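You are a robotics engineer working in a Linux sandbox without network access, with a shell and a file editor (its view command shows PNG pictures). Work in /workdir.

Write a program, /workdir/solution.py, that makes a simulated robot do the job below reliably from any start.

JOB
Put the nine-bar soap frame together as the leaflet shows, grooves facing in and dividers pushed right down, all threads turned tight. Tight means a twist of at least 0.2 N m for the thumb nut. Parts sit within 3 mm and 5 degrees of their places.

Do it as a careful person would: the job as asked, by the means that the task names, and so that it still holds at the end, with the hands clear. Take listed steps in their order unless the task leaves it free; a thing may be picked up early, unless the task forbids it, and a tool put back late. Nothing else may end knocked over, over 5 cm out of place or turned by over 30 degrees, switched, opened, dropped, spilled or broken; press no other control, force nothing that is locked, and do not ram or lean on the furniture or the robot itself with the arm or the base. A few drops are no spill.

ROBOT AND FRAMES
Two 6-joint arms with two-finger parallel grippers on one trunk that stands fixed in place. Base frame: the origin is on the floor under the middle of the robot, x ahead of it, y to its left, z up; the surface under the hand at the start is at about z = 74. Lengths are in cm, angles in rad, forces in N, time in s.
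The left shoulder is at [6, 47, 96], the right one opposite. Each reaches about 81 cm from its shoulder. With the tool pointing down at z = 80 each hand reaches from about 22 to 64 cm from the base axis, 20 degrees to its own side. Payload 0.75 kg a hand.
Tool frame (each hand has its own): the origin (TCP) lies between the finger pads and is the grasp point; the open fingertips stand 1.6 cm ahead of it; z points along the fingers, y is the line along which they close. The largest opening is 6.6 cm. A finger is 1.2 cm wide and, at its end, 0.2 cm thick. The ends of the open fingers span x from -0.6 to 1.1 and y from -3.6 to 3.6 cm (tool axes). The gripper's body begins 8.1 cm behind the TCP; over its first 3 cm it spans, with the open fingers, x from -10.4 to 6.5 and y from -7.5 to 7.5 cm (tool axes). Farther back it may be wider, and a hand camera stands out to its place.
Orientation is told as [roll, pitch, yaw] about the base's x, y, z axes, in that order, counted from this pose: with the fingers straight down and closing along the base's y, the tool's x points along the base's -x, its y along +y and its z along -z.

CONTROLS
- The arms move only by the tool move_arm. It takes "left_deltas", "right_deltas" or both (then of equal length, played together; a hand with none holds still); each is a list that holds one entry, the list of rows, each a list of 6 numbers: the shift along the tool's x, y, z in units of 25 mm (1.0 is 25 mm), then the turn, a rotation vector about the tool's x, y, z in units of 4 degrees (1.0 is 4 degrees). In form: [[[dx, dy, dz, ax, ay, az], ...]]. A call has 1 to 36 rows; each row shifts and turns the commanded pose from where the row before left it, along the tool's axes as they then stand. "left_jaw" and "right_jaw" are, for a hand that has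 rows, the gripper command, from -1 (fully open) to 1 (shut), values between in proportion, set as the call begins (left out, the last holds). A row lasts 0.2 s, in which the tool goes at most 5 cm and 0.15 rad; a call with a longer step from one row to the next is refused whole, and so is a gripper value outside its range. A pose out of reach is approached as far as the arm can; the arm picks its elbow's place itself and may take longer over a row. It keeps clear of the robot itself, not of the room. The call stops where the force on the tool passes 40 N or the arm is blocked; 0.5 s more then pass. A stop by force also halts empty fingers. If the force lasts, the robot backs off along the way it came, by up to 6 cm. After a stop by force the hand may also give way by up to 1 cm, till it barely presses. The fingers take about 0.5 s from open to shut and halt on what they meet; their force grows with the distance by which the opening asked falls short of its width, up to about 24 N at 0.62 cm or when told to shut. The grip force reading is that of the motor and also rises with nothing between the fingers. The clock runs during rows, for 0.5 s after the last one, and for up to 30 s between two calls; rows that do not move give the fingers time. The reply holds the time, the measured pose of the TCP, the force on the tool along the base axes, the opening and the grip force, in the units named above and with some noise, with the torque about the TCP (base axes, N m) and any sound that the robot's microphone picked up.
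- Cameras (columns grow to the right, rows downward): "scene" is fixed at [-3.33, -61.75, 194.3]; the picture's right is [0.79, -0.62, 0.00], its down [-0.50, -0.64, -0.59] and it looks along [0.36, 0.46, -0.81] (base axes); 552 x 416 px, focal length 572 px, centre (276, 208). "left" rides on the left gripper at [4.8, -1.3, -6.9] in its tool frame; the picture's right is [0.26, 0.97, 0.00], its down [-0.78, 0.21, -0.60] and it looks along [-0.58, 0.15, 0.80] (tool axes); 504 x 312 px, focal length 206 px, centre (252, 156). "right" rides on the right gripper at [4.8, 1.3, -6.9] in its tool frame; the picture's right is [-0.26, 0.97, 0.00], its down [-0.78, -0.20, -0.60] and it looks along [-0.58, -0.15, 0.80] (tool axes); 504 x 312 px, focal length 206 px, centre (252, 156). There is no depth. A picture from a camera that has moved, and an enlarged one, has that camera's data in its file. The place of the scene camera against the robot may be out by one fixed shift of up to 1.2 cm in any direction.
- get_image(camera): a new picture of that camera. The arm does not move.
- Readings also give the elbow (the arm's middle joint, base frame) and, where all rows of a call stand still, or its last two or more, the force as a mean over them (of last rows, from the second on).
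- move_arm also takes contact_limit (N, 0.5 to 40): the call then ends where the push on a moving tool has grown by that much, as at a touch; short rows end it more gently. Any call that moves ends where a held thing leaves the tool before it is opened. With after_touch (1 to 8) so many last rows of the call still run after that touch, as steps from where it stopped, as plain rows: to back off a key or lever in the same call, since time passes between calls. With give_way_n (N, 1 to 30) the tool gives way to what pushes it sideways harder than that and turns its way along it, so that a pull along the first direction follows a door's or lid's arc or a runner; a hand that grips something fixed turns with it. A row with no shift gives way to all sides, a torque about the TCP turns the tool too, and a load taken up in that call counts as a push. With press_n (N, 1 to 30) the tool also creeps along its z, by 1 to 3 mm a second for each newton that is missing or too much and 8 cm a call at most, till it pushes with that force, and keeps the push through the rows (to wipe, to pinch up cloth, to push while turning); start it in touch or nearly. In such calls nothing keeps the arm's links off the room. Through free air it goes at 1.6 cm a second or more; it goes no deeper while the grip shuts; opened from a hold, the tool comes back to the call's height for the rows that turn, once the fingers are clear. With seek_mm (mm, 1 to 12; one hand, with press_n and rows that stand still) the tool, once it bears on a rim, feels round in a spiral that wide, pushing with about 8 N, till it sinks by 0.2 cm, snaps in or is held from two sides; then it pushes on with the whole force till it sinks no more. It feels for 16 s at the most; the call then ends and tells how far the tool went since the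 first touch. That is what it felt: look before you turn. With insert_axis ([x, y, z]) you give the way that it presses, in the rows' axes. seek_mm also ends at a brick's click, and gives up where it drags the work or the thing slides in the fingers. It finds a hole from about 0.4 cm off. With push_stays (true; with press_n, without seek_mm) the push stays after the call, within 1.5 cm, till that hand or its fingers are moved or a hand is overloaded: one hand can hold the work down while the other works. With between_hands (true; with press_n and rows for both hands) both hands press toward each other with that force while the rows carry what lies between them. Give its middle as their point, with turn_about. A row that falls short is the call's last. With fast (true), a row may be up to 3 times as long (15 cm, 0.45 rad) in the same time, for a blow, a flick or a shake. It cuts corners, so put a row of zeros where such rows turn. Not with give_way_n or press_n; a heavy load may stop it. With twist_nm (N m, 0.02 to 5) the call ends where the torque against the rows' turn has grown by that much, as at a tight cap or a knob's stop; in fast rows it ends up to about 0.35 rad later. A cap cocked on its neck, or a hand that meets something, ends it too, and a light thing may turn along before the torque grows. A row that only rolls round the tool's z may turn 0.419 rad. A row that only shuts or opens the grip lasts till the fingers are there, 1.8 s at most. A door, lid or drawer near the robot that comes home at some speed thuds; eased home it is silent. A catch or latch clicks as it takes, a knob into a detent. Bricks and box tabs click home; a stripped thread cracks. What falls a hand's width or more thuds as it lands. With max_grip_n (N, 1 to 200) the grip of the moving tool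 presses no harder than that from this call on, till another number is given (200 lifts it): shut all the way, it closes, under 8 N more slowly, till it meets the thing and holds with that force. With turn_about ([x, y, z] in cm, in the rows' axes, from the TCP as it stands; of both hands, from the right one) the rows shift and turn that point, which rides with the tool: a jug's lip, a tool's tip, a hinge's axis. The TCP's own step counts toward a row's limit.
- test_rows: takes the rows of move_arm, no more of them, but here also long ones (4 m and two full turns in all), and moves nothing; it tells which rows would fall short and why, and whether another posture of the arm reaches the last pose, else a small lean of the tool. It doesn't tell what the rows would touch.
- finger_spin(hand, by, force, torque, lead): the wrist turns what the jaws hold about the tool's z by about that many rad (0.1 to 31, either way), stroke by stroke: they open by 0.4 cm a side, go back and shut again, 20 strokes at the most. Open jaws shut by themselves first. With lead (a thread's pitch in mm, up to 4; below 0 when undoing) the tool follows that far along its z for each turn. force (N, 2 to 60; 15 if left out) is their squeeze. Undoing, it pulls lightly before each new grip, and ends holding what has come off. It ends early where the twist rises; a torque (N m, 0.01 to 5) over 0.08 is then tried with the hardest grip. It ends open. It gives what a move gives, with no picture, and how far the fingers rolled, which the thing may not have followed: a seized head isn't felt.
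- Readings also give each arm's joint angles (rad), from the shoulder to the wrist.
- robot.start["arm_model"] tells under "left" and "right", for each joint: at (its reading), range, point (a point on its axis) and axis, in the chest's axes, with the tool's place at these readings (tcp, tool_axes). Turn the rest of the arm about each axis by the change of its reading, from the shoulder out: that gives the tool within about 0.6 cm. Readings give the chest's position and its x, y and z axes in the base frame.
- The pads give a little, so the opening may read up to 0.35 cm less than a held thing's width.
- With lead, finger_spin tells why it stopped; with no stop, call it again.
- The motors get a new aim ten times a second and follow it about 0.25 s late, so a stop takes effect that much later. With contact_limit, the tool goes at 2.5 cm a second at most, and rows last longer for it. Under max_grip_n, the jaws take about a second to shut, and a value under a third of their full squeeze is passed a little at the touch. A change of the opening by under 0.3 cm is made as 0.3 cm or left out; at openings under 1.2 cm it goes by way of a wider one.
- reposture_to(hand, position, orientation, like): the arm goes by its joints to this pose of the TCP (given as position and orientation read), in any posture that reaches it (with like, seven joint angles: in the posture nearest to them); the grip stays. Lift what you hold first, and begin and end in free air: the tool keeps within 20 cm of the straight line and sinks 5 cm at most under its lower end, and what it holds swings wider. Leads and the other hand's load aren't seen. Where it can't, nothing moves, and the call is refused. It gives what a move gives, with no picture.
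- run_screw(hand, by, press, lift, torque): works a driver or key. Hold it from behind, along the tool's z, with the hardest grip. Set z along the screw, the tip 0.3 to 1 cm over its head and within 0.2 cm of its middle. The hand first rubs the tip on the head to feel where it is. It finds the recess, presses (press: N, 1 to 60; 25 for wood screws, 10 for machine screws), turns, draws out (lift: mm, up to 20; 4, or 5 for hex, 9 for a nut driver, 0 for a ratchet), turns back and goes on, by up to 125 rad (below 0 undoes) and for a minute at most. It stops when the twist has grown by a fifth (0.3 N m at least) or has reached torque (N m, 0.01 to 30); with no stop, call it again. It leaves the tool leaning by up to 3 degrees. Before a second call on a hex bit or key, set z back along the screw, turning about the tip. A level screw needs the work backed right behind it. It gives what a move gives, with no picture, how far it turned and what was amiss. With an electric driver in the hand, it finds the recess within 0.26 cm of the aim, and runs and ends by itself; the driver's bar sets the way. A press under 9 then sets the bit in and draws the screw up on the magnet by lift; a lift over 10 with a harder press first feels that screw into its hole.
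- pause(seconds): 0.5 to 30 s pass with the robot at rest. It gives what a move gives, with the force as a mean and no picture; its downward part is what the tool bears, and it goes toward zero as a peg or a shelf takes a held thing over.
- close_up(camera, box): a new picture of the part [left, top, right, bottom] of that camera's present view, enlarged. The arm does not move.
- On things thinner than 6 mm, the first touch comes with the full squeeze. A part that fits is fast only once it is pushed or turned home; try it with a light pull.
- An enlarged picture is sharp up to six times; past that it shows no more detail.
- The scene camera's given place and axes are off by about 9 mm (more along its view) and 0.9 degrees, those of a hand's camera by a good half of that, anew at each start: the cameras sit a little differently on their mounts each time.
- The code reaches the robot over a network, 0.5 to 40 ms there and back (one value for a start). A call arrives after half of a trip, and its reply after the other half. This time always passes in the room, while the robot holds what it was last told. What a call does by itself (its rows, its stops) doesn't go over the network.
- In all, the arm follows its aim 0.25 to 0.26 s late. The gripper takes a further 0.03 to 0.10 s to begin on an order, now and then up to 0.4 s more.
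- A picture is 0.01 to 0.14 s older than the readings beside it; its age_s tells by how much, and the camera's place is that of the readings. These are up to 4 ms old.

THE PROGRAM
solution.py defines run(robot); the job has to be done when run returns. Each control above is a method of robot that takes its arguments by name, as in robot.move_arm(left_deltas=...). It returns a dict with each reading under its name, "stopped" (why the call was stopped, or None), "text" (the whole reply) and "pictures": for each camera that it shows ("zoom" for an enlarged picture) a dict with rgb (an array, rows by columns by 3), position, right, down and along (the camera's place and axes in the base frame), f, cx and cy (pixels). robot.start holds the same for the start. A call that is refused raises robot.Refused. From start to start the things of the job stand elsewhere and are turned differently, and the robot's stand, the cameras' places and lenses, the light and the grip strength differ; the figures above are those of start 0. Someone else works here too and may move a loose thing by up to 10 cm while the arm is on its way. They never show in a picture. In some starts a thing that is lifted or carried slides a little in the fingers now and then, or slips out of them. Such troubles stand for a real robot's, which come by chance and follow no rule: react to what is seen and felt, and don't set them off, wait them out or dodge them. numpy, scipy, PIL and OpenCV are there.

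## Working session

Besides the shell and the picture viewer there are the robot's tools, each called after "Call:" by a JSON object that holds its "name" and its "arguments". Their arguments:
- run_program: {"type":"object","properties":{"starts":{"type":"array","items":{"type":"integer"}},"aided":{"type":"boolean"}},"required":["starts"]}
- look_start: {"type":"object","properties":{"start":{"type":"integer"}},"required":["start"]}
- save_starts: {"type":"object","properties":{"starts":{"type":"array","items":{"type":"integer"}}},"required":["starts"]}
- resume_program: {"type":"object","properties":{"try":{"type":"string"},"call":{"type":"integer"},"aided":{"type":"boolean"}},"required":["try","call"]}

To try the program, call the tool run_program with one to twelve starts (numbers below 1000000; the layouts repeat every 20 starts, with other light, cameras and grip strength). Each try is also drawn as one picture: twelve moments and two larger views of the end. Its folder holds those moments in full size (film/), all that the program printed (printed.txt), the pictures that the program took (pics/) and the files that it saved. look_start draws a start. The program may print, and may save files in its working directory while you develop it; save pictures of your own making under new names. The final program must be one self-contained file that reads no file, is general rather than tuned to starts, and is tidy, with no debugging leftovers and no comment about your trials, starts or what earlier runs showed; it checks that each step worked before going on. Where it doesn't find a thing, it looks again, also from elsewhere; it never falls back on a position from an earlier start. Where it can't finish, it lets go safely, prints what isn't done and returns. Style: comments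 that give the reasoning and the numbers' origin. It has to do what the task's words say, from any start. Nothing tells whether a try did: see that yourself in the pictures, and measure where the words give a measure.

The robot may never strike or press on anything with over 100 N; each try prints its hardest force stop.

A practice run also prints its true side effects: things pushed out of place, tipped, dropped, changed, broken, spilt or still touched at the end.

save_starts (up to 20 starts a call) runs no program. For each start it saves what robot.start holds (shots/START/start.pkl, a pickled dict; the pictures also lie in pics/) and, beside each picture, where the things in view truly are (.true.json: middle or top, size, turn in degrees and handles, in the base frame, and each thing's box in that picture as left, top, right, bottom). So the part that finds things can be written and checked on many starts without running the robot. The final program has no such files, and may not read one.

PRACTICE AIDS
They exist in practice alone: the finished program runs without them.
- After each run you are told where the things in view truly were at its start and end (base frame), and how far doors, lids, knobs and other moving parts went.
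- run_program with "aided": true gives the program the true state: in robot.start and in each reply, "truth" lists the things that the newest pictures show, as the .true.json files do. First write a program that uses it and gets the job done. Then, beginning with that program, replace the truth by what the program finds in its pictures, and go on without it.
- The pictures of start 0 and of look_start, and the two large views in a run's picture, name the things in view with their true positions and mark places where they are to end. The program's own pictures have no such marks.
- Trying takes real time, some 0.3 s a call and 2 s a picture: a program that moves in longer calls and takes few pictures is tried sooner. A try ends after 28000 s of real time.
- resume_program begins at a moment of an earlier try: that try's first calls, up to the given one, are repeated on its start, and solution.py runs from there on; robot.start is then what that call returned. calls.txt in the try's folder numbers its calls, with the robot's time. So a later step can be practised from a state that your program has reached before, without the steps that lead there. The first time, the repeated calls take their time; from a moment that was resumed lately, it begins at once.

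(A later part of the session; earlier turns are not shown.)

```bash
cd /workdir && cat src/d_arm.py src/e_cell.py
```

```text
# ---------------------------------------------------------------------------------------------
# The arms: where a hand truly is, and how to bring it to a pose against the joints' friction
# ---------------------------------------------------------------------------------------------

JOINTS = [0, 1, 3, 4, 5, 6]                 # the third reading is a dummy
JOINT_AXES = np.array([Z, Y, Y, Z, Y, Z])   # with the arm stretched straight up
WIDEST = 6.6
DOWN = np.diag([-1.0, 1.0, -1.0])           # the tool's axes where the orientation reads zero
# How far each joint trails its aim while it moves, as read against commanded poses.
SLACK = np.array([2.5, 19.0, 6.0, 2.5, 3.5, 3.5]) * 1e-3
STILL = 0.25 * SLACK      # a joint that is to move less than this gets only a part of its lead
# With the elbow straighter than this, the friction holds the hand a centimetre off in height.
LEAST_ELBOW = 0.62
# Leaning back no farther than this, the elbow stays over the robot's own platform, clear of the furniture round it.
MOST_BACKWARD = 0.38
# The readings are off by degrees, mostly in the wrist; beyond fixed offsets little is left.
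JOINT_DOUBT = np.array([1.2, 1.2, 1.5, 2.5, 2.5, 2.5]) * DEG
HAND_DOUBT = doubt(0.05, 0.15)


def camera_pose(picture):
    axes = np.array([picture['right'], picture['down'], picture['along']]).T
    return pose(picture['position'], Rotation.from_matrix(axes).as_matrix())


class Linkage(Body):
    """The six joints from shoulder to TCP. What is unknown about them is an offset of each reading."""

    def __init__(self, model, parent):
        super().__init__('linkage', parent=parent)
        shoulder, elbow, wrist = (np.array(model['point'][k]) for k in (1, 3, 5))
        self.upper, self.fore, self.tip = norm(elbow - shoulder), norm(wrist - elbow), norm(model['tcp'] - wrist)
        self.bend = model['at'][3] - np.arccos((elbow - shoulder) @ (wrist - elbow) / self.upper / self.fore)
        elbow = self.upper * np.array([np.sin(self.bend), 0, np.cos(self.bend)])
        self.links = np.array([0 * Z, 0 * Z, elbow, self.fore * Z, 0 * Z, 0 * Z])
        # One arm is the other's mirror image: its rolling joints count the other way.
        self.signs = np.where(JOINT_AXES[:, 2] > 0, np.sign(model['axis'][0][2]), 1.0)
        self.limits = np.sort(np.array(model['range'])[JOINTS] * self.signs[:, None], axis=1)
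        self.read, self.offsets = np.zeros(6), np.zeros(6)

    def frames(self, q):
        frames = [np.eye(4)]
        for link, axis, angle in zip(self.links, JOINT_AXES, q):
            frames.append(frames[-1] @ pose(link, turn(axis * angle)))
        return frames[1:] + [frames[-1] @ pose(self.tip * Z)]

    def forward(self, q):
        return self.frames(q)[-1]

    def backward(self, T):
        """Joint angles for a pose, elbow up and wrist bent down; beyond reach, the elbow comes out straight."""
        wrist = T[:3, 3] - self.tip * T[:3, 2]
        elbow = np.arccos(np.clip((wrist @ wrist - self.upper ** 2 - self.fore ** 2) / (2 * self.upper * self.fore), -1, 1))
        swing = np.arctan2(wrist[1], wrist[0])
        lean = (np.arctan2(norm(wrist[:2]), wrist[2])
                - np.arctan2(self.fore * np.sin(elbow), self.upper + self.fore * np.cos(elbow)))
        R = turn(-Y * (lean + elbow)) @ turn(-Z * swing) @ T[:3, :3]
        return np.array([swing, lean - self.bend, elbow + self.bend, np.arctan2(R[1, 2], R[0, 2]),
                         np.arccos(np.clip(R[2, 2], -1, 1)), np.arctan2(R[2, 1], -R[2, 0])])

    def state(self):
        return self.offsets

    def restate(self, state, step):
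        self.offsets = state + step
        self.local = self.forward(self.read + self.offsets)

    def twists(self):
        *frames, T = self.frames(self.read + self.offsets)
        axes = np.array([F[:3, :3] @ axis for F, axis in zip(frames, JOINT_AXES)])
        shifts = np.cross(axes, T[:3, 3] - np.array([F[:3, 3] for F in frames]))
        return np.c_[shifts @ T[:3, :3], axes @ T[:3, :3]].T


class Arm:
    def __init__(self, name, start, belief):
        self.name, self.belief = name, belief
        model = start['arm_model'][name]
        chest = pose(start['chest position'], np.array(start['chest axes']).T)
        self.shoulder = chest @ pose(model['point'][1])
        self.mount = Body('mount', self.shoulder)
        self.side = np.sign(self.mount.at[1])
        self.linkage = Linkage(model, self.mount)
        self.tool = Body('tool', parent=self.linkage)
        self.hand = Body('hand', parent=self.tool)
        self.fingers = [Body(kind, parent=self.hand) for kind in ('finger+', 'finger-')]
        self.links = [Body('link', parent=self.mount) for _ in range(2)]
        self.bodies = [self.hand] + self.fingers + self.links
        self.turret = Body('turret', self.shoulder)
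        belief.reset(self.hand, HAND_DOUBT)
        self.take(start)
        self.aim = self.q
        self.camera_as_read = inverse(self.hand.T) @ camera_pose(start['pictures'][name])
        self.camera = Body('camera', self.camera_as_read, self.hand)
        self.calibration = {self.mount: doubt(0.2, 0.2), self.linkage: JOINT_DOUBT,
                            self.tool: doubt(0.15, 0.6), self.camera: doubt(0.35, 0.5)}
        self.held, self.grip, self.hold = None, None, 0.0     # what it holds, how, and at what opening
        self.goal, self.failures = None, []                   # the hand pose now worked at, and those that went wrong

    @property
    def q(self):
        return self.linkage.read

    def read_pose(self, reply):
        """The TCP as read, from the shoulder. Orientation and joint angles are each noisy, so both are used."""
        axes = Rotation.from_euler('xyz', reply[self.name + '_orientation']).as_matrix() @ DOWN
        T = inverse(self.shoulder) @ pose(reply[self.name + '_position'], axes)
        by_joints = self.linkage.forward(np.array(reply[self.name + '_joint angles'])[JOINTS] * self.linkage.signs)
        return T @ pose(rotation=turn(0.4 * step_between(T, by_joints)[3:]))

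    def take(self, reply):
        self.width, self.torque = reply[self.name + '_grip_width'], np.array(reply[self.name + '_ft_torque'])
        self.move_to(self.read_pose(reply))

    def take_picture(self, picture):
        """A picture's camera pose is free of noise, which makes it the better reading."""
        self.move_to(inverse(self.shoulder) @ camera_pose(picture) @ inverse(self.camera_as_read))

    def move_to(self, T):
        """The part of the hand's error that no offset explains fades as the arm travels."""
        q = self.linkage.backward(T)
        kept = np.exp(-norm(q - self.q) / 0.8)
        self.belief.loosen(self.hand, HAND_DOUBT * np.sqrt(1 - kept ** 2), kept)
        self.hand.local = step_pose(kept * step_between(np.eye(4), self.hand.local))
        self.stand(q, self.width)

    def stand(self, q, width):
        """Sets the models of hand, links and fingers to these readings."""
        self.linkage.read, self.width = q, width
        self.linkage.restate(self.linkage.offsets, 0.0)
        frames = self.linkage.frames(q + self.linkage.offsets)
        self.links[0].local, self.links[1].local = frames[1] @ pose(rotation=turn(Y * self.linkage.bend)), frames[2]
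        for finger, side in zip(self.fingers, (1, -1)):
            finger.local = pose(side * width / 2 * Y)

    def pose_at(self, q):
        return self.mount.T @ self.linkage.forward(q + self.linkage.offsets) @ self.tool.local @ self.hand.local

    def joints_for(self, T):
        """The readings at which the hand truly has this pose."""
        flange = inverse(self.mount.T) @ T @ inverse(self.tool.local @ self.hand.local)
        return self.linkage.backward(flange) - self.linkage.offsets

    def margin(self, q):
        """How far (rad) the nearest limit is; the wrist has to stay bent so that it doesn't flip."""
        low, high = self.linkage.limits.T
        return min(np.min(q - low) - 0.05, np.min(high - q) - 0.05, q[1] + MOST_BACKWARD, q[2] - LEAST_ELBOW,
                   q[4] - 0.2, 2.0 - abs(q[3]))

    def within_reach(self, T):
        """The pose, drawn level toward the shoulder if the arm would be too straight there."""
        links = self.linkage
        longest = abs(links.upper + links.fore * np.exp(1j * (LEAST_ELBOW + 0.03 + links.offsets[2] - links.bend)))
        wrist = T[:3, 3] - links.tip * T[:3, 2] - self.mount.at
        beyond = norm(wrist[:2]) - np.sqrt(max(longest ** 2 - wrist[2] ** 2, 1.0))
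        return shifted(T, -max(beyond, 0) * unit(wrist * (1, 1, 0)))

    def gap_at(self, q, obstacles, width=None, table=True, loaded=True):
        """The least distance from the arm, and from what it holds, to obstacles if it stood at q."""
        with posed([(self, q, self.width if width is None else width)]):
            movers = [self.hand] + self.fingers + ([self.held] if self.held and loaded else [])
            obstacles = [body for body in obstacles if body not in movers + self.links]
            least = gap(self.links, [body for body in obstacles if body is not self.turret], table)
            return gap(movers, obstacles, table, least)

    def kept_in_range(self, path, last):
        """A path of joint angles that goes on from the last ones without a jump by a full turn, and stops at the limits."""
        low, high = self.linkage.limits.T
        return [last := np.clip(last + wrap(q - last), low + 0.03, high - 0.03) for q in path]

    def path_to(self, T, pace):
        start = self.hand.T
        shift, turning = T[:3, 3] - start[:3, 3], step_between(start, T)[3:]
        count = int(max(norm(shift) / pace, norm(turning) / 0.07)) + 1
        return self.kept_in_range([self.joints_for(pose(start[:3, 3] + share * shift, start[:3, :3] @ turn(share * turning)))
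                                   for share in eased(count)], self.q)

    def aims_along(self, path):
        """Aims that lead each moving joint by its slack.

        The first only takes the slack up. The last gives it back, as a joint left under tension creeps on.
        """
        aims, at = [], self.q
        lead = np.zeros(6)
        for q in path:
            way = np.clip((q - at) / STILL, -1, 1)
            lead = lead + way * SLACK - np.abs(way) * lead
            aims += [q + lead] if aims else [at + lead, q + lead]
            at = q
        return aims + [aims[-1], at]

    def rows_to(self, aims, fast):
        """The rows of move_arm, each with the aim that it ends at; steps over a row's limits are split."""
        rows, last, aims = [], self.aim, self.kept_in_range(aims, self.aim)
        while aims:
            step = step_between(self.linkage.forward(last), self.linkage.forward(aims[0]))
            if norm(step[:3]) > 4.5 or norm(step[3:]) > (0.4 if fast else 0.135):
                aims.insert(0, (last + aims[0]) / 2)
            else:
                last = aims.pop(0)
                rows.append(((step / np.repeat((2.5, 4 * DEG), 3)).tolist(), last))
        return rows


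# ---------------------------------------------------------------------------------------------
# The robot at its table: moving and looking
# ---------------------------------------------------------------------------------------------

PARKED = np.array([-0.25, -0.25, 1.85, 0.0, 1.54, 0.0])    # hand down, 30 cm out and 25 cm over the table
CLEARANCES = (2.2, 1.2)     # wanted and least: on its way the hand strays from its path by up to a centimetre


class Trouble(Exception):
    """A step didn't work out. The text says what was seen or felt; the parts, if any, have to be found anew."""

    def __init__(self, text, *parts):
        super().__init__(text)
        self.parts = list(parts)


class Lost(Trouble):
    def __init__(self, part):
        super().__init__(f'a {part.kind} is not where it was', part)


def sight(azimuth, dip):
    return np.array([np.cos(azimuth) * np.cos(dip), np.sin(azimuth) * np.cos(dip), -np.sin(dip)])


def eased(count):
    """Shares of a way that start and end slowly, so that nothing swings."""
    return (1 - np.cos(np.linspace(0, np.pi, count + 1)[1:])) / 2


class Cell:
    def __init__(self, robot):
        self.robot, self.belief = robot, Belief()
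        self.arms = [Arm(name, robot.start, self.belief) for name in ('left', 'right')]
        self.scene_camera = Body('camera', camera_pose(robot.start['pictures']['scene']))
        self.calibration = {self.scene_camera: doubt((0.8, 0.8, 1.2), 0.8)} | self.arms[0].calibration | self.arms[1].calibration
        self.distrust(1.0)
        self.cameras = {arm.camera: arm.name for arm in self.arms} | {self.scene_camera: 'scene'}
        self.lenses = {camera: View(robot.start['pictures'][name], camera) for camera, name in self.cameras.items()}
        self.things, self.backdrop = [], []
        # Furniture may stand on either side of the robot's platform, so the arms stay out of there.
        self.keep_off = [Body('room', flat(20.0, 0, TABLE_Z))]
        self.trunk = [Body('platform')] + [arm.turret for arm in self.arms]

    def distrust(self, share):
        """Adds this share of the first doubt about the arms' readings and the cameras' places."""
        for body, doubts in self.calibration.items():
            self.belief.loosen(body, share * doubts)

    def other(self, arm):
        return self.arms[arm is self.arms[0]]

    @property
    def scene(self):
        return self.things + self.arms[0].bodies + self.arms[1].bodies + self.trunk + self.backdrop

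    @property
    def obstacles(self):
        return [body for body in self.scene if body not in self.backdrop] + self.keep_off

    def call(self, control, **arguments):
        try:
            reply = getattr(self.robot, control)(**arguments)
        except self.robot.Refused as refusal:
            raise Trouble(f'the robot refused a call: {refusal}') from refusal
        if 'left_joint angles' in reply:
            for arm in self.arms:
                arm.take(reply)
        return reply

    def play(self, aims, widths=(), rest=1, fast=False):
        """Runs one or both arms through their aims. Gives the reason if the robot stopped on the way."""
        rows = {arm: arm.rows_to(own, fast) for arm, own in aims.items()}
        count = max(map(len, rows.values())) + rest
        for arm, own in rows.items():
            own += [([0.0] * 6, own[-1][1] if own else arm.aim)] * (count - len(own))
        for first in range(0, count, 36):
            arguments = {arm.name + '_deltas': [[row for row, _ in own[first:first + 36]]] for arm, own in rows.items()}
            for arm, width in dict(widths).items():
                arguments[arm.name + '_jaw'] = float(np.clip(1 - 2 * width / WIDEST, -1, 1))
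            reply = self.call('move_arm', **arguments, fast=fast)
            # A row that falls short ends the call too, though it isn't told as a stop.
            stopped = reply['stopped'] or 'out of reach' in reply['text'] and 'a pose was out of reach'
            for arm, own in rows.items():
                arm.aim = arm.q if stopped else own[first:first + 36][-1][1]
            if stopped:
                return stopped
        return None

    def follow(self, paths, widths=(), fast=False):
        """Leads arms along paths of joint angles through free air."""
        stopped = self.play({arm: arm.aims_along(path) for arm, path in paths.items()}, widths, 0, fast)
        if stopped:
            raise Trouble(f'the arm was stopped: {stopped}')
        for arm in paths:
            # The robot's own aim can't be read. Where the arm comes to rest tells what it must be.
            arm.aim = arm.aim + 0.6 * (arm.q - arm.aim)

    def line(self, arm, T, pace=1.5, widths=()):
        """Moves the hand straight to a pose, by pace cm a row."""
        self.follow({arm: arm.path_to(T, pace)}, widths)

    def settle(self, arm, T, within=0.1):
        """Corrects till the hand is at a pose, to so many cm sideways; height and turn matter less."""
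        for _ in range(6):
            miss = step_between(shifted(np.eye(4), arm.hand.at), pose(T[:3, 3], T[:3, :3] @ arm.hand.T[:3, :3].T))
            # Friction leaves a centimetre at the most; where much more is missing, correcting would only push on something.
            if norm(miss[:2]) < within and abs(miss[2]) < 2.2 * within and norm(miss[3:]) < 0.1 * within or norm(miss[:3]) > 1.6:
                break
            self.follow({arm: [arm.joints_for(T)]})
        if norm(miss[:2]) > 0.5 or abs(miss[2]) > 1.0:
            raise Trouble(f'the {arm.name} hand stays {norm(miss[:3]):.1f} cm short of {np.round(T[:3, 3])}')

    def jaws(self, arm, width):
        self.play({arm: []}, {arm: width}, rest=4)

    def route(self, arm, T, height):
        """Joint angles along a way up to a height, across and down to a pose; None if the arm can't follow it.

        The hand turns about the vertical, so that a held thing stays level, the way round that its wrist allows.
        """
        start = arm.hand.T
        change = Rotation.from_matrix(T[:3, :3] @ start[:3, :3].T).as_quat()
        short = wrap(2 * np.arctan2(change[2], change[3]))
        tilt = turn_of(turn(-Z * short) @ T[:3, :3] @ start[:3, :3].T)
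        a, d = start[:3, 3], T[:3, 3]
        b, c = (np.r_[p[:2], max(p[2], height)] for p in (a, d))
        for yaw in (short, short - np.copysign(2 * np.pi, short)):
            legs = np.array([norm(b - a) / 2.0, max(norm(c - b) / 3.0, np.hypot(yaw, norm(tilt)) / 0.09), norm(d - c) / 2.0])
            knots = np.r_[0, np.cumsum(legs + 1e-6)]
            path = []
            for along in eased(int(knots[-1]) + 2) * knots[-1]:
                share = np.interp(along, knots, (0, 0, 1, 1))
                place = [np.interp(along, knots, column) for column in np.array([a, b, c, d]).T]
                axes = turn(Z * yaw * share) @ turn(tilt * share) @ start[:3, :3]
                path.append(arm.joints_for(arm.within_reach(pose(place, axes))))
            smooth = np.abs(np.diff([arm.q] + path, axis=0)).max() < 0.6
            if smooth and min(map(arm.margin, path)) > min(arm.margin(arm.q), 0) - 0.03:
                return path
        return None

    def is_clear(self, arm, path, ends, clearance):
        """Whether the arm and its load keep a clearance all along a path, or less only above its tight ends.

        Each test tells how far nothing can be hit, and the next one is made there.
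        """
        path = np.array([arm.q] + path)
        poses = [arm.pose_at(q) for q in path]
        shifts = np.diff([T[:3, 3] for T in poses], axis=0)
        # Nothing that the hand carries lies more than 15 cm from the TCP.
        swings = 15.0 * np.array([norm(step_between(A, B)[3:]) for A, B in zip(poses, poses[1:])])
        way, across = (np.r_[0, np.cumsum(norm(shifts * axes, axis=1) + swings + 1e-6)] for axes in (1, (1, 1, 0)))
        along = 0.5
        while along < way[-1]:
            done = np.interp(along, way, across)
            needed = min(clearance, *(np.minimum(ends, 0.8) - 0.25 + 0.4 * np.array([done, across[-1] - done])))
            spare = arm.gap_at(np.array([np.interp(along, way, joint) for joint in path.T]), self.obstacles) - needed
            if spare < 0:
                return False
            along += spare + 0.6
        return True

    def clear_way(self, arm, T, clearances=CLEARANCES):
        """The lowest way to a pose that keeps the arm and its load clear; None if there is none."""
        ends = arm.gap_at(arm.q, self.obstacles), arm.gap_at(arm.joints_for(T), self.obstacles)
        lowest = min(arm.hand.at[2], T[2, 3])
        heights = [lowest] + [h for h in TABLE_Z + np.array([12, 15, 18, 21, 25, 31]) if h > lowest]
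        for clearance, height in itertools.product(clearances, heights) if ends[1] > 0 else ():
            path = self.route(arm, T, height)
            if path and self.is_clear(arm, path, ends, clearance):
                return path
        return None

    def travel(self, arm, T, widths=()):
        """Takes the hand to a pose. The other arm makes room if it has to; failing that, both draw back first."""
        other = self.other(arm)
        path = self.clear_way(arm, T, CLEARANCES[:1])
        if not path or not other.held and min(arm.gap_at(q, other.bodies, table=False) for q in path[::-3]) < 3.0:
            if not other.held:
                self.park(other)
            path = self.clear_way(arm, T)
        for parked in (arm, other):
            if not path and self.park(parked):
                path = self.clear_way(arm, T)
        if not path:
            raise Trouble(f'the {arm.name} arm has no clear way to {np.round(T[:3, 3])}')
        self.follow({arm: path}, widths)

    def park(self, arm):
        """Draws an arm back and up on its own side, with the wrist in the middle of its range. Gives whether it moved."""
        q = PARKED * (arm.side, 1, 1, 1, 1, 1)
        T = shifted(arm.hand.T, arm.pose_at(q)[:3, 3] - arm.hand.at) if arm.held else arm.pose_at(q)
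        if norm(step_between(arm.hand.T, T) * (1, 1, 1, 10, 10, 10)) < 3.0:
            return False
        path = self.clear_way(arm, T)
        # Where the wrist can't follow a straight way, the hand backs out a little and goes on by the joints.
        for out in () if path else (12.0 * Z, -8.0 * arm.hand.T[:3, 2], 8.0 * arm.side * Y, 0 * Z):
            way = arm.path_to(arm.within_reach(shifted(arm.hand.T, out)), 2.0)
            way += list(way[-1] + np.outer(eased(int(np.abs(q - way[-1]).max() / 0.07) + 2), q - way[-1]))
            if not path and self.is_clear(arm, way, (arm.gap_at(arm.q, self.obstacles), 5.0), CLEARANCES[1]):
                path = way
        if path:
            self.follow({arm: path})
        return bool(path)

    def picture(self, camera, points=None):
        """A picture, enlarged to the points if any are given; None where they are out of view."""
        name = self.cameras[camera]
        if points is None:
            picture = self.call('get_image', camera=name)['pictures'][name]
        else:
            lens = self.lenses[camera]
            in_camera = apply(inverse(camera.T), points)
            pixels = lens.pixels(in_camera[in_camera[:, 2] > 2.0])
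            if not lens.inside(pixels).any():
                return None
            pixels = pixels[lens.inside(pixels, -20)]
            low, high = np.maximum(pixels.min(0) - 5, 0), np.minimum(pixels.max(0) + 5, lens.size)
            half = lens.size * np.clip(np.max((high - low) / lens.size), 1 / 6, 1) / 2
            middle = np.clip((low + high) / 2, half, lens.size - half)
            picture = self.call('close_up', camera=name, box=np.r_[middle - half, middle + half].tolist())['pictures']['zoom']
        for arm in self.arms:
            if arm.camera is camera:
                arm.take_picture(picture)
        return View(picture, camera, self.stance())

    def stance(self):
        return [(arm, arm.q, arm.width) for arm in self.arms]

    def with_load(self, body, but=()):
        """A body and the things that sit in it."""
        return [body] + [thing for thing in self.things if thing.parent is body and thing not in but]

    def fit(self, views, subjects=()):
        """Fits everything to some pictures. Gives the support of each subject that is in view.

        What doesn't fit is left out of the update, so that it can't drag the rest along.
        """
        bodies = self.things + [finger for arm in self.arms for finger in arm.fingers if any(
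            view.camera is arm.camera and view.stance[self.arms.index(arm)][2] > 6.4 for view in views)]
        before = self.belief.saved()
        marked = self.belief.update(views, bodies, self.scene)
        groups = {body: self.with_load(body, subjects) for body in bodies}
        supports = {body: support(marked, group) for body, group in groups.items()}
        misfits = [body for body, own in supports.items() if own.count and own.share < FITTING]
        if any(body in subjects or supports[body].count > 30 for body in misfits):
            self.belief.restore(before)
            strays = [thing for body in misfits for thing in groups[body]]
            self.belief.update(views, [body for body in bodies if body not in strays], self.scene)
        return {body: supports[body] for body in subjects if supports[body].count >= 12}

    def vantage(self, arm, target, distance, sights, keep_off=()):
        """The handiest pose that has the target between the open fingertips, seen along one of the sights."""
        eye = arm.camera.local[:3, 3]
        line = unit(np.array([0.6, 0, 1.6]) - eye)
        poses = []
        for rank, sight in enumerate(sights):
            nearest = Rotation.align_vectors([sight], [line])[0].as_matrix()
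            for roll in np.arange(0, 360, 20) * DEG:
                axes = turn(sight * roll) @ nearest
                T = pose(target - distance * sight - axes @ eye, axes)
                q = arm.joints_for(T)
                if arm.margin(q) > 0.05:
                    poses.append((0.15 * rank + 2 * (1 + axes[2, 2]) + 0.1 * np.abs(q - arm.q).max(), q, T))
        for _, q, T in sorted(poses, key=lambda entry: entry[0])[:40]:
            if arm.gap_at(q, self.obstacles + list(keep_off), WIDEST) > 2.5:
                return T
        return None
```

```bash
cd /workdir && cat src/f_find.py | head -250
```

```text
# ---------------------------------------------------------------------------------------------
# Finding things: their colour tells where to try, their edges decide
# ---------------------------------------------------------------------------------------------

STOCK = {'base': 1, 'long rack': 1, 'short rack': 1, 'side': 2, 'end': 2, 'long divider': 2, 'cross divider': 2,
         'bar': 2, 'nut': 4}
FIXTURES = ('base', 'short rack', 'long rack')
WALLS = ('side', 'end')
PLATES = (*WALLS, 'long divider', 'cross divider')
# The racks' slots, across the rack, with what they are made for.
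SLOTS = {'long rack': (('long divider', -2.0), ('long divider', 1.6), ('side', 5.6), ('side', 10.0)),
         'short rack': (('cross divider', -2.0), ('cross divider', 1.6), ('end', 5.6), ('end', 10.0))}
HALF_TURN = flat(0, 0, 0, np.pi)
ARMS_REACH = np.array([(15.0, -75.0), (80.0, 75.0)])    # the part of the table worth searching
SURE = 0.7      # a rack that is fitted rightly has about 0.8 of its marks on an edge; one slot off, up to 0.55
CELL = 0.4      # a fallen part is looked for in a grid this fine, up to 13 cm over the table
KIT_RADIUS = 35.0       # parts lie within 25 cm of the middle of a rack or the base, and may be shifted by 10


def rolled(kind, roll):
    """The pose of a thing that is rolled about its length and has its middle at the origin."""
    return pose(rotation=turn(X * roll)) @ pose(-SHAPES[kind].middle)


def middle_height(kind, roll):
    return -apply(rolled(kind, roll), SHAPES[kind].points)[:, 2].min()


class Finder(Cell):
    def __init__(self, robot):
        super().__init__(robot)
        self.front = None
        self.gone, self.headings = [], {}       # the parts now missed, and which way each wall pointed before that

    def all_of(self, *kinds):
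        return [body for body in self.things if body.kind in kinds]

    @property
    def base(self):
        return self.all_of('base')[0]

    def over_base(self, points):
        return np.all(np.abs(apply(inverse(self.base.T), points)[..., :2]) < self.base.shape.high[:2], axis=-1)

    def is_known(self, body):
        """Whether another thing of the same kind is already noted at that very place."""
        return any(np.all(np.abs(apply(inverse(other.T), body.middle) - other.shape.middle) < 0.3 * other.shape.size + 0.4)
                   for other in self.all_of(body.kind) if other is not body)

    def add(self, body, doubts, frame=None):
        self.things.append(body)
        self.belief.reset(body, doubts, frame)

    def drop(self, body):
        for thing in self.things:
            if thing.parent is body:
                thing.hand_to(body.parent)
        body.hand_to(None)
        self.gone.append(body)
        self.things.remove(body)
        self.belief.forget(body)

    def chart(self, view):
        """For every second pixel: where it meets the known scene, what that is, and its look against the table's."""
        pixels = np.stack(np.meshgrid(*(np.arange(4.0, n - 4, 2) for n in view.size)), -1)
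        depth, tint, _ = view.cast(pixels.reshape(-1, 2), self.scene)
        points = apply(view.camera.T, view.rays(pixels) * depth.reshape(*pixels.shape[:2], 1))
        tint = tint.reshape(pixels.shape[:2])
        looks = sample(view.looks(1.5), pixels)
        searched = np.all((points[..., :2] > ARMS_REACH[0]) & (points[..., :2] < ARMS_REACH[1]), axis=-1) & (tint < FINGER)
        woody = searched & (norm((looks - LOOKS[TABLE]) / LOOK_SPREAD, axis=-1) < 2.2)
        if woody.sum() > 200:
            looks += LOOKS[TABLE] - np.median(looks[woody], axis=0)
        return points, np.where(searched, tint, HIDDEN), looks

    def colour_of(self, view, kind):
        """The chart's points, which of them have the colour of a kind of thing, and which have it unexplained."""
        points, tint, looks = self.chart(view)
        own = SHAPES[kind].solids[0].tint
        misfit = [np.min([norm((looks - LOOKS[t] - shade * UPRIGHT_SHADE) / LOOK_SPREAD, axis=-1)
                          for shade in (0, 0.5, 1)], axis=0) for t in range(BLACK + 1)]
        coloured = (misfit[own] < 3.0) & (misfit[own] < np.minimum(misfit[TABLE], misfit[RACK]))
        if own == BLACK:
            coloured = looks[..., 0] < LOOKS[BLACK, 0] + 0.25
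        return points, coloured, coloured & (tint != HIDDEN) & (misfit[own] < np.choose(np.minimum(tint, BLACK), misfit))

    def near_kit(self, points):
        if self.missing(*FIXTURES):
            return np.full(points.shape[:-1], True)
        return np.min([norm(points - body.at, axis=-1) for body in self.all_of(*FIXTURES)], axis=0) < KIT_RADIUS

    def spots(self, view, kind, height, level=None):
        """Where the middle of a thing could be, going by pixels of its colour that nothing known explains."""
        points, coloured, mask = self.colour_of(view, kind)
        # A patch much broader than the thing is something else, such as the floor.
        eye = view.camera.at
        broad = 0.5 * view.f * norm(SHAPES[kind].size[1:]) / norm(points - eye, axis=-1)
        inward = cv2.distanceTransform(coloured.astype(np.uint8), cv2.DIST_L2, 3)
        apart = cv2.distanceTransform((inward < broad).astype(np.uint8), cv2.DIST_L2, 3)
        mask &= apart > 1.5 * broad
        if kind == 'base':
            mask &= inward > 0.05 * broad
        points = points[mask & self.near_kit(points)]
        rise = height + (0 if level is None else level - points[:, 2:])
        return points + (eye - points) * rise / (eye[2] - points[:, 2:])

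    def guesses(self, view, spots, members, period):
        """The best few (score, pose) of a group of things, tried at each spot in every direction."""
        carrier = Body('carrier')
        bodies = [Body(kind, T, carrier) for kind, T in members]
        length = max(body.shape.size[0] for body in bodies)
        found = []
        cells = np.floor(spots / (*[min(2 * length, 12.0)] * 2, 1.5))
        for cell in np.unique(cells, axis=0):
            near = spots[(cells == cell).all(1)]
            if len(near) < 4:
                continue
            middle = np.median(near, axis=0)
            pixel = norm(middle - view.camera.at) / view.f
            pitch = max(1.5 * pixel, length / 40)
            near = near[np.unique(np.round(near[:, :2] / pitch), axis=0, return_index=True)[1]]
            turns = np.arange(-15 * DEG, 15 * DEG, 2 * pitch / length)
            for yaw in np.arange(0, period - 0.01, 30 * DEG):
                carrier.local = flat(*middle, yaw)
                steps = np.zeros((len(near), len(turns), 6))
                steps[..., :3], steps[..., 5] = apply(inverse(carrier.T), near)[:, None], turns
                steps = steps.reshape(-1, 6)
                merits, count = step_merits(view, bodies, self.scene + bodies, carrier, steps, pitch / pixel)
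                # Few marks fit anywhere by chance, so each score is thinned by some that count as misses.
                found += distinct([(merits[k] / (count + 8), carrier.local @ step_pose(steps[k]))
                                   for k in np.argsort(-merits)[:40]], 0.3, length)[:2]
        return found

    def marks_of(self, views, bodies):
        """The bodies' marks in each picture, checked against it as they stand."""
        marked = []
        for view in in_turn(views):
            marks = Marks(view, bodies, self.scene)
            if marks.count:
                marks.search(3 * marks.errors() + 2)
                marks.hit, marks.pull = marks.hits(), marks.pulls()
            marked.append(marks)
        return marked

    def tally(self, views, bodies):
        """For each picture, how many marks of the bodies fit and how many there are."""
        return tally_of(self.marks_of(views, bodies))

    def merits(self, views, bodies, mover, steps, blur):
        """For each step of a mover that carries the bodies, how well they fit the pictures, blurred by so many cm."""
        merits, count = np.zeros(len(steps)), 15
        for view in views:
            with posed(view.stance):
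                pixels = np.clip(blur * view.f / norm(mover.at - view.camera.at), 1.5, 8.0)
                own, n = step_merits(view, bodies, self.scene + [b for b in bodies if b not in self.things], mover, steps, pixels)
            merits, count = merits + own, count + n
        return merits / count

    def fit_all(self, views, subjects=()):
        for view in views:
            self.fit([view], subjects)

    def take_in(self, views, bodies, least=0.6, fewest=50):
        """Fits bodies to pictures one by one, and keeps only what fits well: the cameras may still be degrees off.

        A picture that doesn't fit is tried again when others have narrowed things down. Gives how many did fit.
        """
        waiting = list(views)
        for _ in range(2):
            count = len(waiting)
            for view in list(waiting):
                before = self.belief.saved()
                own = support(self.belief.update([view], bodies, self.scene), bodies)
                if self.verbose and fewest: print('      ', self.cameras[view.camera], np.array(own))
                if own.count >= fewest and own.share > least and own.weakest > least - 0.2:
                    waiting.remove(view)
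                else:
                    self.belief.restore(before)
            if len(waiting) == count:
                break
        return len(views) - len(waiting)

    def try_out(self, views, group, doubts, frame=None):
        """Fits new bodies to the pictures and takes them out again. Gives their share of fitting marks, and the state."""
        before = self.belief.saved()
        for body, own in zip(group, doubts):
            self.add(body, own, frame)
        taken = self.take_in(views, group) if group[0].kind in FIXTURES else self.take_in(views, group, 0.4, 0)
        marked = self.marks_of(views, group)
        hits, count = tally_of(marked)
        share = min(hits.sum() / (count.sum() + 10), 2 * support([marks for marks in marked if marks.count], group).weakest)
        others = [Body('base without studs', body.T) if body.kind == 'base' else body for body in self.things if body not in group]
        # A real thing shows in two pictures, and rests on something without sinking into it; only a stud goes through.
        shows = min(taken, np.sum((hits > 0.5 * count) & (hits >= 6))) >= min(len(views), 2)
        if not shows or abs(gap(group, others, True, 1.0)) > 0.5 or self.is_known(group[0]):
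            share = 0.0
        if self.verbose: print('   ', group[0].kind, hits, count, round(share, 2), group[0].middle, group[0].T[:3, 2], yaw_of(group[0].T) / DEG)
        state = self.belief.saved()
        for body in group[::-1]:
            self.things.remove(body)
            self.belief.forget(body)
        self.belief.restore(before)
        return share, group, state

    def adopt(self, group, state):
        for body in group:
            self.add(body, doubt(1, 1))
        self.belief.restore(state)

    def find_fixture(self, views, kind):
        """Looks for the base, or for a rack with the plates in it; the cameras may still be degrees off."""
        plates = [(plate, flat(0, y, RACK_BOARD) @ HALF_TURN) for plate, y in SLOTS.get(kind, ())]
        key, centre = (plates[0][0], apply(plates[0][1], SHAPES[plates[0][0]].middle)) if plates else (kind, 1.9 * Z)
        members = [(name, pose(-centre) @ T) for name, T in [(kind, np.eye(4))] + plates]
        doubts = [doubt((2.5, 2.5, 0.01), (0.02, 0.02, 5.0))] + [doubt((0.15, 0.05, 0.02), (1.0, 0.05, 0.3))] * len(plates)
        best = (FITTING, [], None)
        for view in views:
            with posed(view.stance):
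                spots = self.spots(view, key, centre[2], TABLE_Z)
                guesses = self.guesses(view, spots, members, 2 * np.pi if plates else np.pi)
            for _, T in distinct(guesses, 0.3, 0)[:2]:
                fixture = Body(kind, T @ members[0][1])
                group = [fixture] + [Body(name, U, fixture) for name, U in plates]
                if best[0] < SURE:
                    best = max(best, self.try_out(self.best_views(views, fixture, view), group, doubts), key=cost_of)
            if best[0] > SURE:
                break
        if best[1]:
            self.adopt(*best[1:])

    def refind(self, views, fixture):
        """Looks for the base or a rack, with all that sits in it, as far round its last place as it may have been pushed."""
        group, start, before = self.with_load(fixture), fixture.T, self.belief.saved()
        steps = grid((11.0, 0.6), (11.0, 0.6), 0, 0, 0, (36 * DEG, 3 * DEG))
        merits = self.merits(views, group, fixture, steps, 0.35)
        trials = [(FITTING, before)]
        for _, T in distinct([(merits[k], start @ step_pose(steps[k])) for k in np.argsort(-merits)[:300]], 0, 0)[:4]:
            self.belief.restore(before)
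            fixture.put(T)
            self.belief.reset(fixture, doubt((0.7, 0.7, 0.01), (0.02, 0.02, 3.0)))
            self.fit_all(views, [fixture])
            hits, count = self.tally(views, group)
            trials.append((hits.sum() / (count.sum() + 10), self.belief.saved()))
        self.note('refind', fixture.kind, [round(trial[0], 2) for trial in trials])
        self.belief.restore(max(trials, key=lambda trial: trial[0])[1])

    def best_views(self, views, body, first=None):
        """The few pictures that show most of a body."""
```

```bash
cd /workdir && cat src/f_find.py | tail -n +251; cat src/g_grasp.py
```

```text
        self.things.append(body)
        count = self.tally(views, [body])[1] + [1000 * (view is first) for view in views]
        self.things.remove(body)
        return [views[k] for k in np.argsort(-count)[:4] if count[k] >= 6]

    def how_it_lies(self, views, kind, middle):
        """Tries the ways that a part can lie about a level frame at its middle; the plainest that fits well is taken."""
        if kind == 'nut':
            ways = [(yaw, roll) for roll, count in ((180, 1), (40, 4), (90, 4)) for yaw in np.arange(count) * 90]
        else:
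            ways = [(0, roll) for roll in ((30, -30, 90, 60, -60) if kind == 'bar' else (90, -90, 45, -45, 180))]
        trials = []
        for yaw, roll in [(0, 0), (0, 0)] + ways:
            tilts = (12 if kind == 'bar' else 20, 20 if kind == 'nut' else 4) if trials else (1.0, 0.3)
            body = Body(kind, middle @ flat(0, 0, 0, yaw * DEG) @ rolled(kind, roll * DEG))
            share, *found = self.try_out(views, [body], [doubt(0.7, (*tilts, 3))], body.T @ pose(body.shape.middle, turn(-X * roll * DEG)))
            trials.append((share - 0.07 * bool(trials), *found))
            if share > 0.78:
                break
        return max(trials, key=lambda trial: trial[0])

    def polish(self, views, body, carrier):
        """Slides a guess along its length and along the first picture's line of sight, to where all pictures agree."""
        length = body.shape.size[0]
        with posed(views[0].stance):
            ray = unit(apply(inverse(carrier.T), views[0].camera.at))
        for slide in (0.45 * length, 0.08 * length):
            steps = grid((slide, 0.5), (0.3, 0.3), (1.2, 0.4), 0, 0, (0.5 / length, 0.5 / length))
            steps[:, :3] = steps[:, :3] * (1, 1, 0) + steps[:, 2:3] * ray
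            merits = self.merits(views, [body], carrier, steps, 0.25)
            carrier.local = carrier.local @ step_pose(steps[merits.argmax()])
        return merits.max()

    def find_parts(self, views, kind):
        """Looks for the missing parts of one kind, however they lie. Each has to fit in two pictures or more."""
        guesses, polished = [], []
        length = SHAPES[kind].size[0]
        built = any(wall.parent is self.base for wall in self.all_of(*WALLS))
        for view, roll in itertools.product(views, (0, 90 * DEG) if kind in PLATES else (0,)):
            with posed(view.stance):
                spots = self.spots(view, kind, middle_height(kind, roll))
                if built:
                    # What lies on top of the frame is seen against its floor, 4 cm farther down.
                    on_top = self.spots(view, kind, middle_height(kind, roll), TABLE_Z + POST_TOP)
                    spots = np.vstack([spots, on_top[self.over_base(on_top)]])
                found = self.guesses(view, spots, [(kind, rolled(kind, roll))], 0.1 if kind == 'nut' else np.pi)
            guesses += [(score, T, view, roll) for score, T in found]
        for _, T, view, roll in distinct(guesses, 0.3, length)[:12]:
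            carrier = Body('carrier', T)
            body = Body(kind, rolled(kind, roll), carrier)
            showing = self.best_views(views, body, view)
            if len(showing) > 1:
                polished.append((self.polish(showing, body, carrier), carrier.T, showing))
        doubtful = []
        for score, T, showing in distinct(polished, 0.33, length)[:STOCK[kind] + 3]:
            if self.verbose: print('  guess', kind, round(score, 2), T[:3, 3])
            if self.missing(kind) and not self.is_known(Body(kind, T @ rolled(kind, 0))):
                share, group, state = self.how_it_lies(showing, kind, T)
                if share > 0.78:
                    self.adopt(group, state)
                    self.orient(views, group[0])
                else:
                    doubtful.append((share, group[0], showing))
        if self.missing(kind) and kind != 'nut':
            doubtful += self.find_fallen(views, kind)
        # Those that fit less well count only when nothing better turns up.
        for share, body, showing in sorted(doubtful, key=lambda entry: -entry[0]):
            if share > 0.5 and self.missing(kind) and not self.is_known(body):
                self.add(body, doubt(0.2, (4.0, 2.0, 1.0)))
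                self.orient(views, body)
                self.fit_all(showing)

    def grooves_seen(self, views, wall):
        """Above 0 if the pictures show a wall's grooves on the face where its model has them, below 0 if on the other.

        A groove shows as a line at least 20 percent darker than the wood; the grain's lines stay under 6 percent.
        """
        xs, zs = np.meshgrid(np.linspace(-1.2, 1.2, 41), np.linspace(0.6, 4.0, 8))
        votes = 0.0
        for view in in_turn(views):
            for face, x in itertools.product((1, -1), span(CROSS_X if wall.kind == 'side' else LONG_Y)):
                points = apply(wall.T, np.stack([x + xs, np.full_like(xs, 0.55 * face), zs], -1))
                pixels, depth = view.project(points), apply(inverse(view.camera.T), points)[..., 2]
                nearest = view.cast(pixels.reshape(-1, 2), self.scene)[0].reshape(depth.shape)
                rows = pixels[np.all(view.inside(pixels) & (depth > 2.0) & (nearest > depth - 0.3), axis=1)]
                if len(rows) > 2 and face * unit(view.camera.at - wall.middle) @ wall.T[:3, 1] > 0.15:
                    # Seven samples make a groove's width; where that is under 2.5 pixels, the picture counts less.
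                    wide = abs(np.linalg.det([rows[0, 7] - rows[0, 0], unit(rows[-1, 0] - rows[0, 0])]))
                    light = np.median(look_of(sample(view.rgb, rows))[..., 0], axis=0)
                    darker = np.max(np.minimum(light[:-14], light[14:]) - light[7:-7])
                    votes += face * np.clip(darker / 0.1 - 1, -0.5, 1) * min(wide / 2.5, 1) ** 2
        return votes

    def orient(self, views, wall, trust=0.1):
        """Turns a wall's model over if another way round is likelier. Gives whether it was right as it stood.

        The outline is the same all four ways round, and top and foot differ only by chamfers. But the grooves tell
        the faces apart, a fall or a push seldom swaps the ends, and otherwise a wall stands on its foot.
        """
        if wall.kind not in WALLS:
            return True
        if wall not in self.headings:
            gone = sorted((body for body in self.gone if body.kind == wall.kind), key=lambda body: norm(body.middle - wall.middle))
            self.headings[wall] = gone[0].T[:3, 0] if gone else 0 * X
        T, grooves = wall.T, np.clip(self.grooves_seen(views, wall), -1.5, 1.5)
        ways = [T @ pose(wall.shape.middle, turn(np.pi * axis)) @ pose(-wall.shape.middle) for axis in (0 * X, X, Y, Z)]
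        best = max(ways, key=lambda U: 2 * grooves * U[:3, 1] @ T[:3, 1] + 1.5 * self.headings[wall] @ U[:3, 0] + U[2, 2]
                   + trust * (U is ways[0]))
        self.note('grooves', round(grooves, 2), [U is best for U in ways].index(True))
        if best is not ways[0]:
            wall.put(best)
            self.belief.reset(wall, doubt(0.3, (3.0, 1.0, 1.0)))
        return best is ways[0]

    def hull(self, views, kind, low):
        """For a block of cells over the table, -1 to 1: how well the pictures agree that a part of this kind is there."""
        block = ((np.r_[ARMS_REACH[1], TABLE_Z + 13.0] - low) / CELL).astype(int)
        cells = (low + CELL * np.moveaxis(np.indices(block), 0, -1).reshape(-1, 3)).astype(np.float32)
        near = np.flatnonzero(self.near_kit(cells))
        cells, votes, count = cells[near], 0.0, 1.0
        for view in in_turn(views):
            points, coloured, unexplained = self.colour_of(view, kind)
            # The chart has every second pixel, from the fifth on.
            pixels = np.round(view.project(cells) / 2 - 2).astype(int)
            shown = np.all((pixels >= 0) & (pixels < coloured.shape[::-1]), axis=1)
            x, y = (pixels * shown[:, None]).T
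            shown &= norm(cells - view.camera.at, axis=1) < norm(points - view.camera.at, axis=-1)[y, x] + CELL
            vote = cv2.dilate(np.where(unexplained, 1.0, np.where(coloured, 0.3, -1.0)), np.ones((2, 2)))
            votes, count = votes + shown * vote[y, x], count + shown
        hull = np.full(block, -1.0)
        hull.flat[near] = np.where(count > 2, votes / count, np.minimum(votes / count, 0))
        return hull

    def poses_in_hull(self, views, kind):
        """The few poses of a part's middle, at any slant, in which it best fills the hull of its colour."""
        shape, rng, low = SHAPES[kind], np.random.default_rng(0), np.r_[ARMS_REACH[0], TABLE_Z + 0.15]
        hull = np.pad(self.hull(views, kind, low), 1, constant_values=-1)
        points = grid((0.47, 0.094), (0.3, 0.6), (0.42, 0.28), 0, 0, 0)[:, :3] * shape.size

        def fill(middles, axes):
            cells = (middles[:, None] + points @ axes.as_matrix().transpose(0, 2, 1) - low) / CELL + 1
            return map_coordinates(hull, np.moveaxis(cells, -1, 0), order=1, mode='nearest').mean(1)

        likely = np.argwhere(hull > 0.6 * max(hull.max(), 0.1))
        if not len(likely):
            return []
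        # Many poses at random; then the better ones are shaken, less and less, and keep what fills the hull better.
        middles = low + CELL * (rng.choice(likely, 60000) - 1)
        axes = Rotation.from_euler('ZYX', np.c_[rng.uniform(0, np.pi, (60000, 2)), rng.normal(0, 0.25, 60000)][:, (0, 2, 1)])
        for count, shake in zip((1500, 500, 200, 100, 50, 50), 1.2 * 0.65 ** np.arange(6)):
            scores = fill(middles, axes)
            best = np.argsort(-scores)[:count]
            middles, axes, scores = middles[best], axes[best], scores[best]
            for _ in range(12):
                steps = shake * rng.normal(size=(count, 6)) * (1.5, 0.5, 0.5, 0.4, 1.2 / shape.size[0], 1.2 / shape.size[0])
                moved, turned = middles + axes.apply(steps[:, :3]), axes * Rotation.from_rotvec(steps[:, 3:])
                better = (new := fill(moved, turned)) > scores
                middles[better], axes[better], scores[better] = moved[better], turned[better], new[better]
        found = [(score, pose(middle, R)) for score, middle, R in zip(scores, middles, axes.as_matrix())]
        return [T for _, T in distinct(found, 0.1, 0)[:3]]

    def find_fallen(self, views, kind):
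        """Trials of a plate or a bar that lies at any slant, as (share, body, pictures that show it)."""
        trials, high = [], SHAPES[kind].size[2] / 2 + 0.3
        steps = grid((1.5, 0.5), (0.9, 0.3), (high, high / 5), (10 * DEG, 10 * DEG), (2 * DEG, 2 * DEG), (2 * DEG, 2 * DEG))
        for T in self.poses_in_hull(views, kind):
            if self.verbose: print('  hull', kind, show(T))
            # The hull tells well where the part's length runs, but only roughly how it is rolled about that.
            rolls = []
            for roll in np.arange(6) * 30 * DEG:
                carrier = Body('carrier', T @ pose(rotation=turn(X * roll)))
                body = Body(kind, rolled(kind, 0), carrier)
                showing = self.best_views(views, body)
                merits = self.merits(showing, [body], carrier, steps, 0.25)
                rolls.append((merits.max(), carrier.T @ step_pose(steps[merits.argmax()]), showing))
            if self.verbose: print('  rolls', np.array([r[0] for r in rolls]))
            _, T, showing = max(rolls, key=cost_of)
            for doubts in (doubt((0.5, 0.3, 0.3), (10, 2, 2)), doubt(0.15, (3, 0.5, 0.5))):
                # Half a roll leaves the outline as it is, but not the grooves and slots.
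                flipped = []
                for flip in (0 * X, X):
                    body = Body(kind, T @ pose(rotation=turn(np.pi * flip)) @ rolled(kind, 0))
                    share = self.try_out(showing, [body], [doubts], T)[0]
                    flipped.append((share + 0.03 * body.T[2, 2], share, body))
                _, share, body = max(flipped, key=cost_of)
                T = body.T @ pose(body.shape.middle)
            trials.append((share, body, showing))
        return trials

    def find_front(self, views):
        """The x of the table's front edge before the base: the line with wood behind it and dark before it."""
        base, = self.all_of('base')
        xs, slants, ys = np.arange(12.0, base.at[0] - 8, 0.25), np.arange(-8, 9) * DEG, np.arange(-30.0, 31)
        x, slant, y = np.meshgrid(xs, slants, ys, indexing='ij')
        line = np.stack([x + slant * y, y + base.at[1], TABLE_Z + 0 * x], -1).reshape(-1, len(ys), 3)
        votes = np.zeros(len(line))
        for view in views:
            with posed(view.stance):
                pixels = [view.project(line + X * side) for side in (0.6, -0.6)]
            behind, before = (look_of(sample(view.rgb, own)) for own in pixels)
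            woody = norm(((behind - LOOKS[TABLE]) / LOOK_SPREAD), axis=-1) < 3
            votes += np.sum(np.clip(behind[..., 0] - before[..., 0], 0, 0.5) * woody * view.inside(pixels[0]) * view.inside(pixels[1]), axis=1)
        self.front = x.reshape(len(line), -1)[votes.argmax(), 0]
        if self.verbose: print('front', self.front, votes.max(), slant.reshape(len(line), -1)[votes.argmax(), 0] / DEG)

    def missing(self, *kinds):
        return [kind for kind in kinds or STOCK if len(self.all_of(kind)) < STOCK[kind]]

    def take_stock(self, views):
        """Finds what is missing in these pictures."""
        for kind in self.missing(*FIXTURES):
            self.find_fixture(views, kind)
            if self.things:
                # These pictures have partly been used already, and must not count twice.
                self.distrust(0.2)
                self.take_in(views, self.things)
        for kind in self.missing(*PLATES, 'bar', 'nut'):
            self.find_parts(views, kind)
        self.gone = [body for body in self.gone if self.missing(body.kind)]


def tally_of(marked):
    return np.reshape([(marks.hit.sum() if marks.count else 0, marks.count) for marks in marked], (-1, 2)).T


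def distinct(guesses, least, length):
    """The (score, pose, ...) entries over a score, best first, without those that lie on a better one."""
    kept, extent = [], np.array([max(length / 3, 1.5), 1.5, 3.0])
    for guess in sorted(guesses, key=lambda guess: -guess[0]):
        if guess[0] > least and all(norm((guess[1][:3, 3] - other[1][:3, 3]) @ other[1][:3, :3] / extent) > 1 for other in kept):
            kept.append(guess)
    return kept


# ---------------------------------------------------------------------------------------------
# Grips, and the places where the parts belong
# ---------------------------------------------------------------------------------------------

TIP = 1.55          # the fingertips, where the V-shaped fingers bear, lie this far ahead of the TCP
TIP_X = 0.35        # and the middle of their edge this far toward the camera

# Seats in the base's frame. Each wall's grooves (its +y) face the middle.
SEATS = {
    'side': [flat(0, -STUD_Y, PLATE_TOP), flat(0, STUD_Y, PLATE_TOP, np.pi)],
    'end': [flat(END_X, 0, PLATE_TOP, np.pi / 2), flat(-END_X, 0, PLATE_TOP, -np.pi / 2)],
    'long divider': [flat(0, y, FLOOR_TOP) for y in span(LONG_Y)],
    'cross divider': [flat(x, 0, FLOOR_TOP, np.pi / 2) for x in span(CROSS_X)],
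    'bar': [flat(0, y, POST_TOP) for y in span(STUD_Y)],
    'nut': [flat(x, y, BAR_TOP) for x in span(STUD_X) for y in span(STUD_Y)]}
# How far over its seat a part's foot meets the posts, grooves or studs that guide it.
ENTRY = {'side': 4.6, 'end': 4.6, 'long divider': 4.2, 'cross divider': 4.2, 'bar': 2.6, 'nut': 1.4}
# Where a part can stand on the frame, as it is by then, to be passed from one arm to the other.
RELAYS = {
    'side': [flat(0, y, FLOOR_TOP, yaw) for y in (0, 3, -3) for yaw in (0, np.pi)],
    'end': [flat(0, y, FLOOR_TOP, yaw * DEG) for yaw in (0, 40, 140, 180, 220, 320) for y in ((0,) if yaw % 180 else (0, 3, -3))],
    'bar': [flat(0, y, POST_TOP) for y in (0, 3, -3)],
    'nut': [flat(x, y, BAR_TOP) for x in (0, 4, -4, 7, -7) for y in span(STUD_Y)]}


def alike(kind, T):
    """The poses in which a part looks and works the same as in this one, without turning it over."""
    count = {'side': 1, 'end': 1, 'nut': 12}.get(kind, 2)
    return [T @ flat(0, 0, 0, 2 * np.pi * k / count) for k in range(count)]


class Grip:
    """A way to hold a part: the hand's pose in the part's frame, the width held, and how awkward it is."""

    def __init__(self, tip, toward, closing, lean, width, cost):
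        axes = np.array([np.cross(closing, toward), closing, toward]).T @ turn(Y * lean)
        # Leaning lowers one corner of the fingertips' edge, which is 1.2 cm wide.
        self.T = pose(tip - 0.6 * abs(np.sin(lean)) * toward - axes @ (TIP_X, 0, TIP), axes)
        self.toward, self.width, self.cost = toward, width, cost + (lean / (15 * DEG)) ** 2
        self.opening = min(width + 1.4, WIDEST)

    def as_measured(self, T):
        grip = copy.copy(self)
        grip.T = T
        return grip

    def bodies(self, by, width):
        """Hand and fingers in the part's frame, so many cm short of the grip and open to a width."""
        T = self.backed(by)
        return [Body('hand', T), Body('finger+', T @ pose(width / 2 * Y)), Body('finger-', T @ pose(-width / 2 * Y))]

    def backed(self, by):
        """The hand's pose so many cm short of the grip."""
        return shifted(self.T, -by * self.toward)


def make_grips(kind):
    length, thick, tall = SHAPES[kind].size
    leans = np.array([0, 8, -8, 16, -16, 23, -23, 30, -30]) * DEG
    grips = []
    if kind == 'nut':
        for angle, lean in itertools.product(np.arange(15, 360, 30) * DEG, np.r_[leans, np.array([40, -40, 50, -50]) * DEG]):
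            grips.append(Grip(0.55 * Z, -Z, turn(Z * angle) @ Y, lean, 2.6, 0))
    elif kind == 'base':
        for sx, sy, flip, lean in itertools.product((1, -1), (1, -1), (1, -1), leans):
            grips += [Grip(np.array([11.8 * sx, 7.83 * sy, 4.5]), -Z, flip * Y, lean, 3.04, 0),
                      Grip(np.array([11.8 * sx, 7.1 * sy, 4.5]), -Z, flip * X, lean, 1.41, 0)]
        grips = [grip for grip in grips if gap(grip.bodies(0.0, grip.width + 0.8), [Body('base')]) > 0.25]
    else:
        offsets = [s for s in np.arange(-9, 10) if abs(s) < length / 2 - 1.8]
        for s, lean, flip in itertools.product(offsets, leans, (1, -1)):
            # Far from the middle, the part's weight turns it between the fingertips.
            cost = (s / 3.0) ** 2
            grips.append(Grip(np.array([s, 0, 0.25 if kind == 'bar' else tall - 1.9]), -Z, flip * Y, lean, thick, cost))
            if kind == 'bar':
                # Where a bar leans on something, the lower finger has less room over the table.
                grips.append(Grip(np.array([s, 0, 0.68]), -Z, flip * Y, lean, thick, cost + 2.0))
                # And the hand may have no room to lean all the way with it.
                for R in [turn(X * roll * DEG) for roll in (13, -13) if abs(s) <= 5 and abs(lean) < 0.3]:
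                    grips.append(Grip(np.array([s, 0, 0.5]), R @ -Z, R @ Y * flip, lean, thick + 0.1, cost + 3.0))
            # A part that lies on its side is taken edge to edge. It turns more easily there, being thin.
            for side in (1, -1) if abs(s) <= 4 else ():
                depth = thick / 2 - min(0.2 + 0.1 * thick, 0.6 * thick)
                for own in (lean, 1.4 * lean) if abs(lean) > 29 * DEG else (lean,):
                    grips.append(Grip(np.array([s, side * depth, tall / 2]), side * Y, flip * Z, own, tall, 3 * cost))
                # A wall is thick enough for one fingertip to be higher than the other, which adds 3 cm of reach.
                for R in [turn(X * roll * DEG) for roll in (8, -8) if kind in WALLS and abs(s) <= 2]:
                    grips.append(Grip(np.array([s, side * 0.05, tall / 2]), side * R @ Y, flip * R @ Z, lean, tall, 3 * cost + 5.0))
            # A plate that stands on its head is taken by its foot.
            if abs(s) <= 4 and kind != 'bar':
                grips.append(Grip(np.array([s, 0, 1.9]), Z, flip * Y, lean, thick, cost))
    return sorted(grips, key=lambda grip: grip.cost)


GRIPS = {kind: make_grips(kind) for kind in (*SEATS, 'base')}
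# Poses in the air, between the arms, at which a part can change hands and so be turned by a quarter of a roll.
MEETINGS = {kind: [flat(x, y, TABLE_Z + 22, yaw) @ rolled(kind, roll) for x, y, yaw, roll in itertools.product(
    (30, 36), (0, 8, -8), np.arange(0, 360, 30) * DEG, np.array([45, -45, 135, -135]) * DEG)] for kind in SEATS}
```

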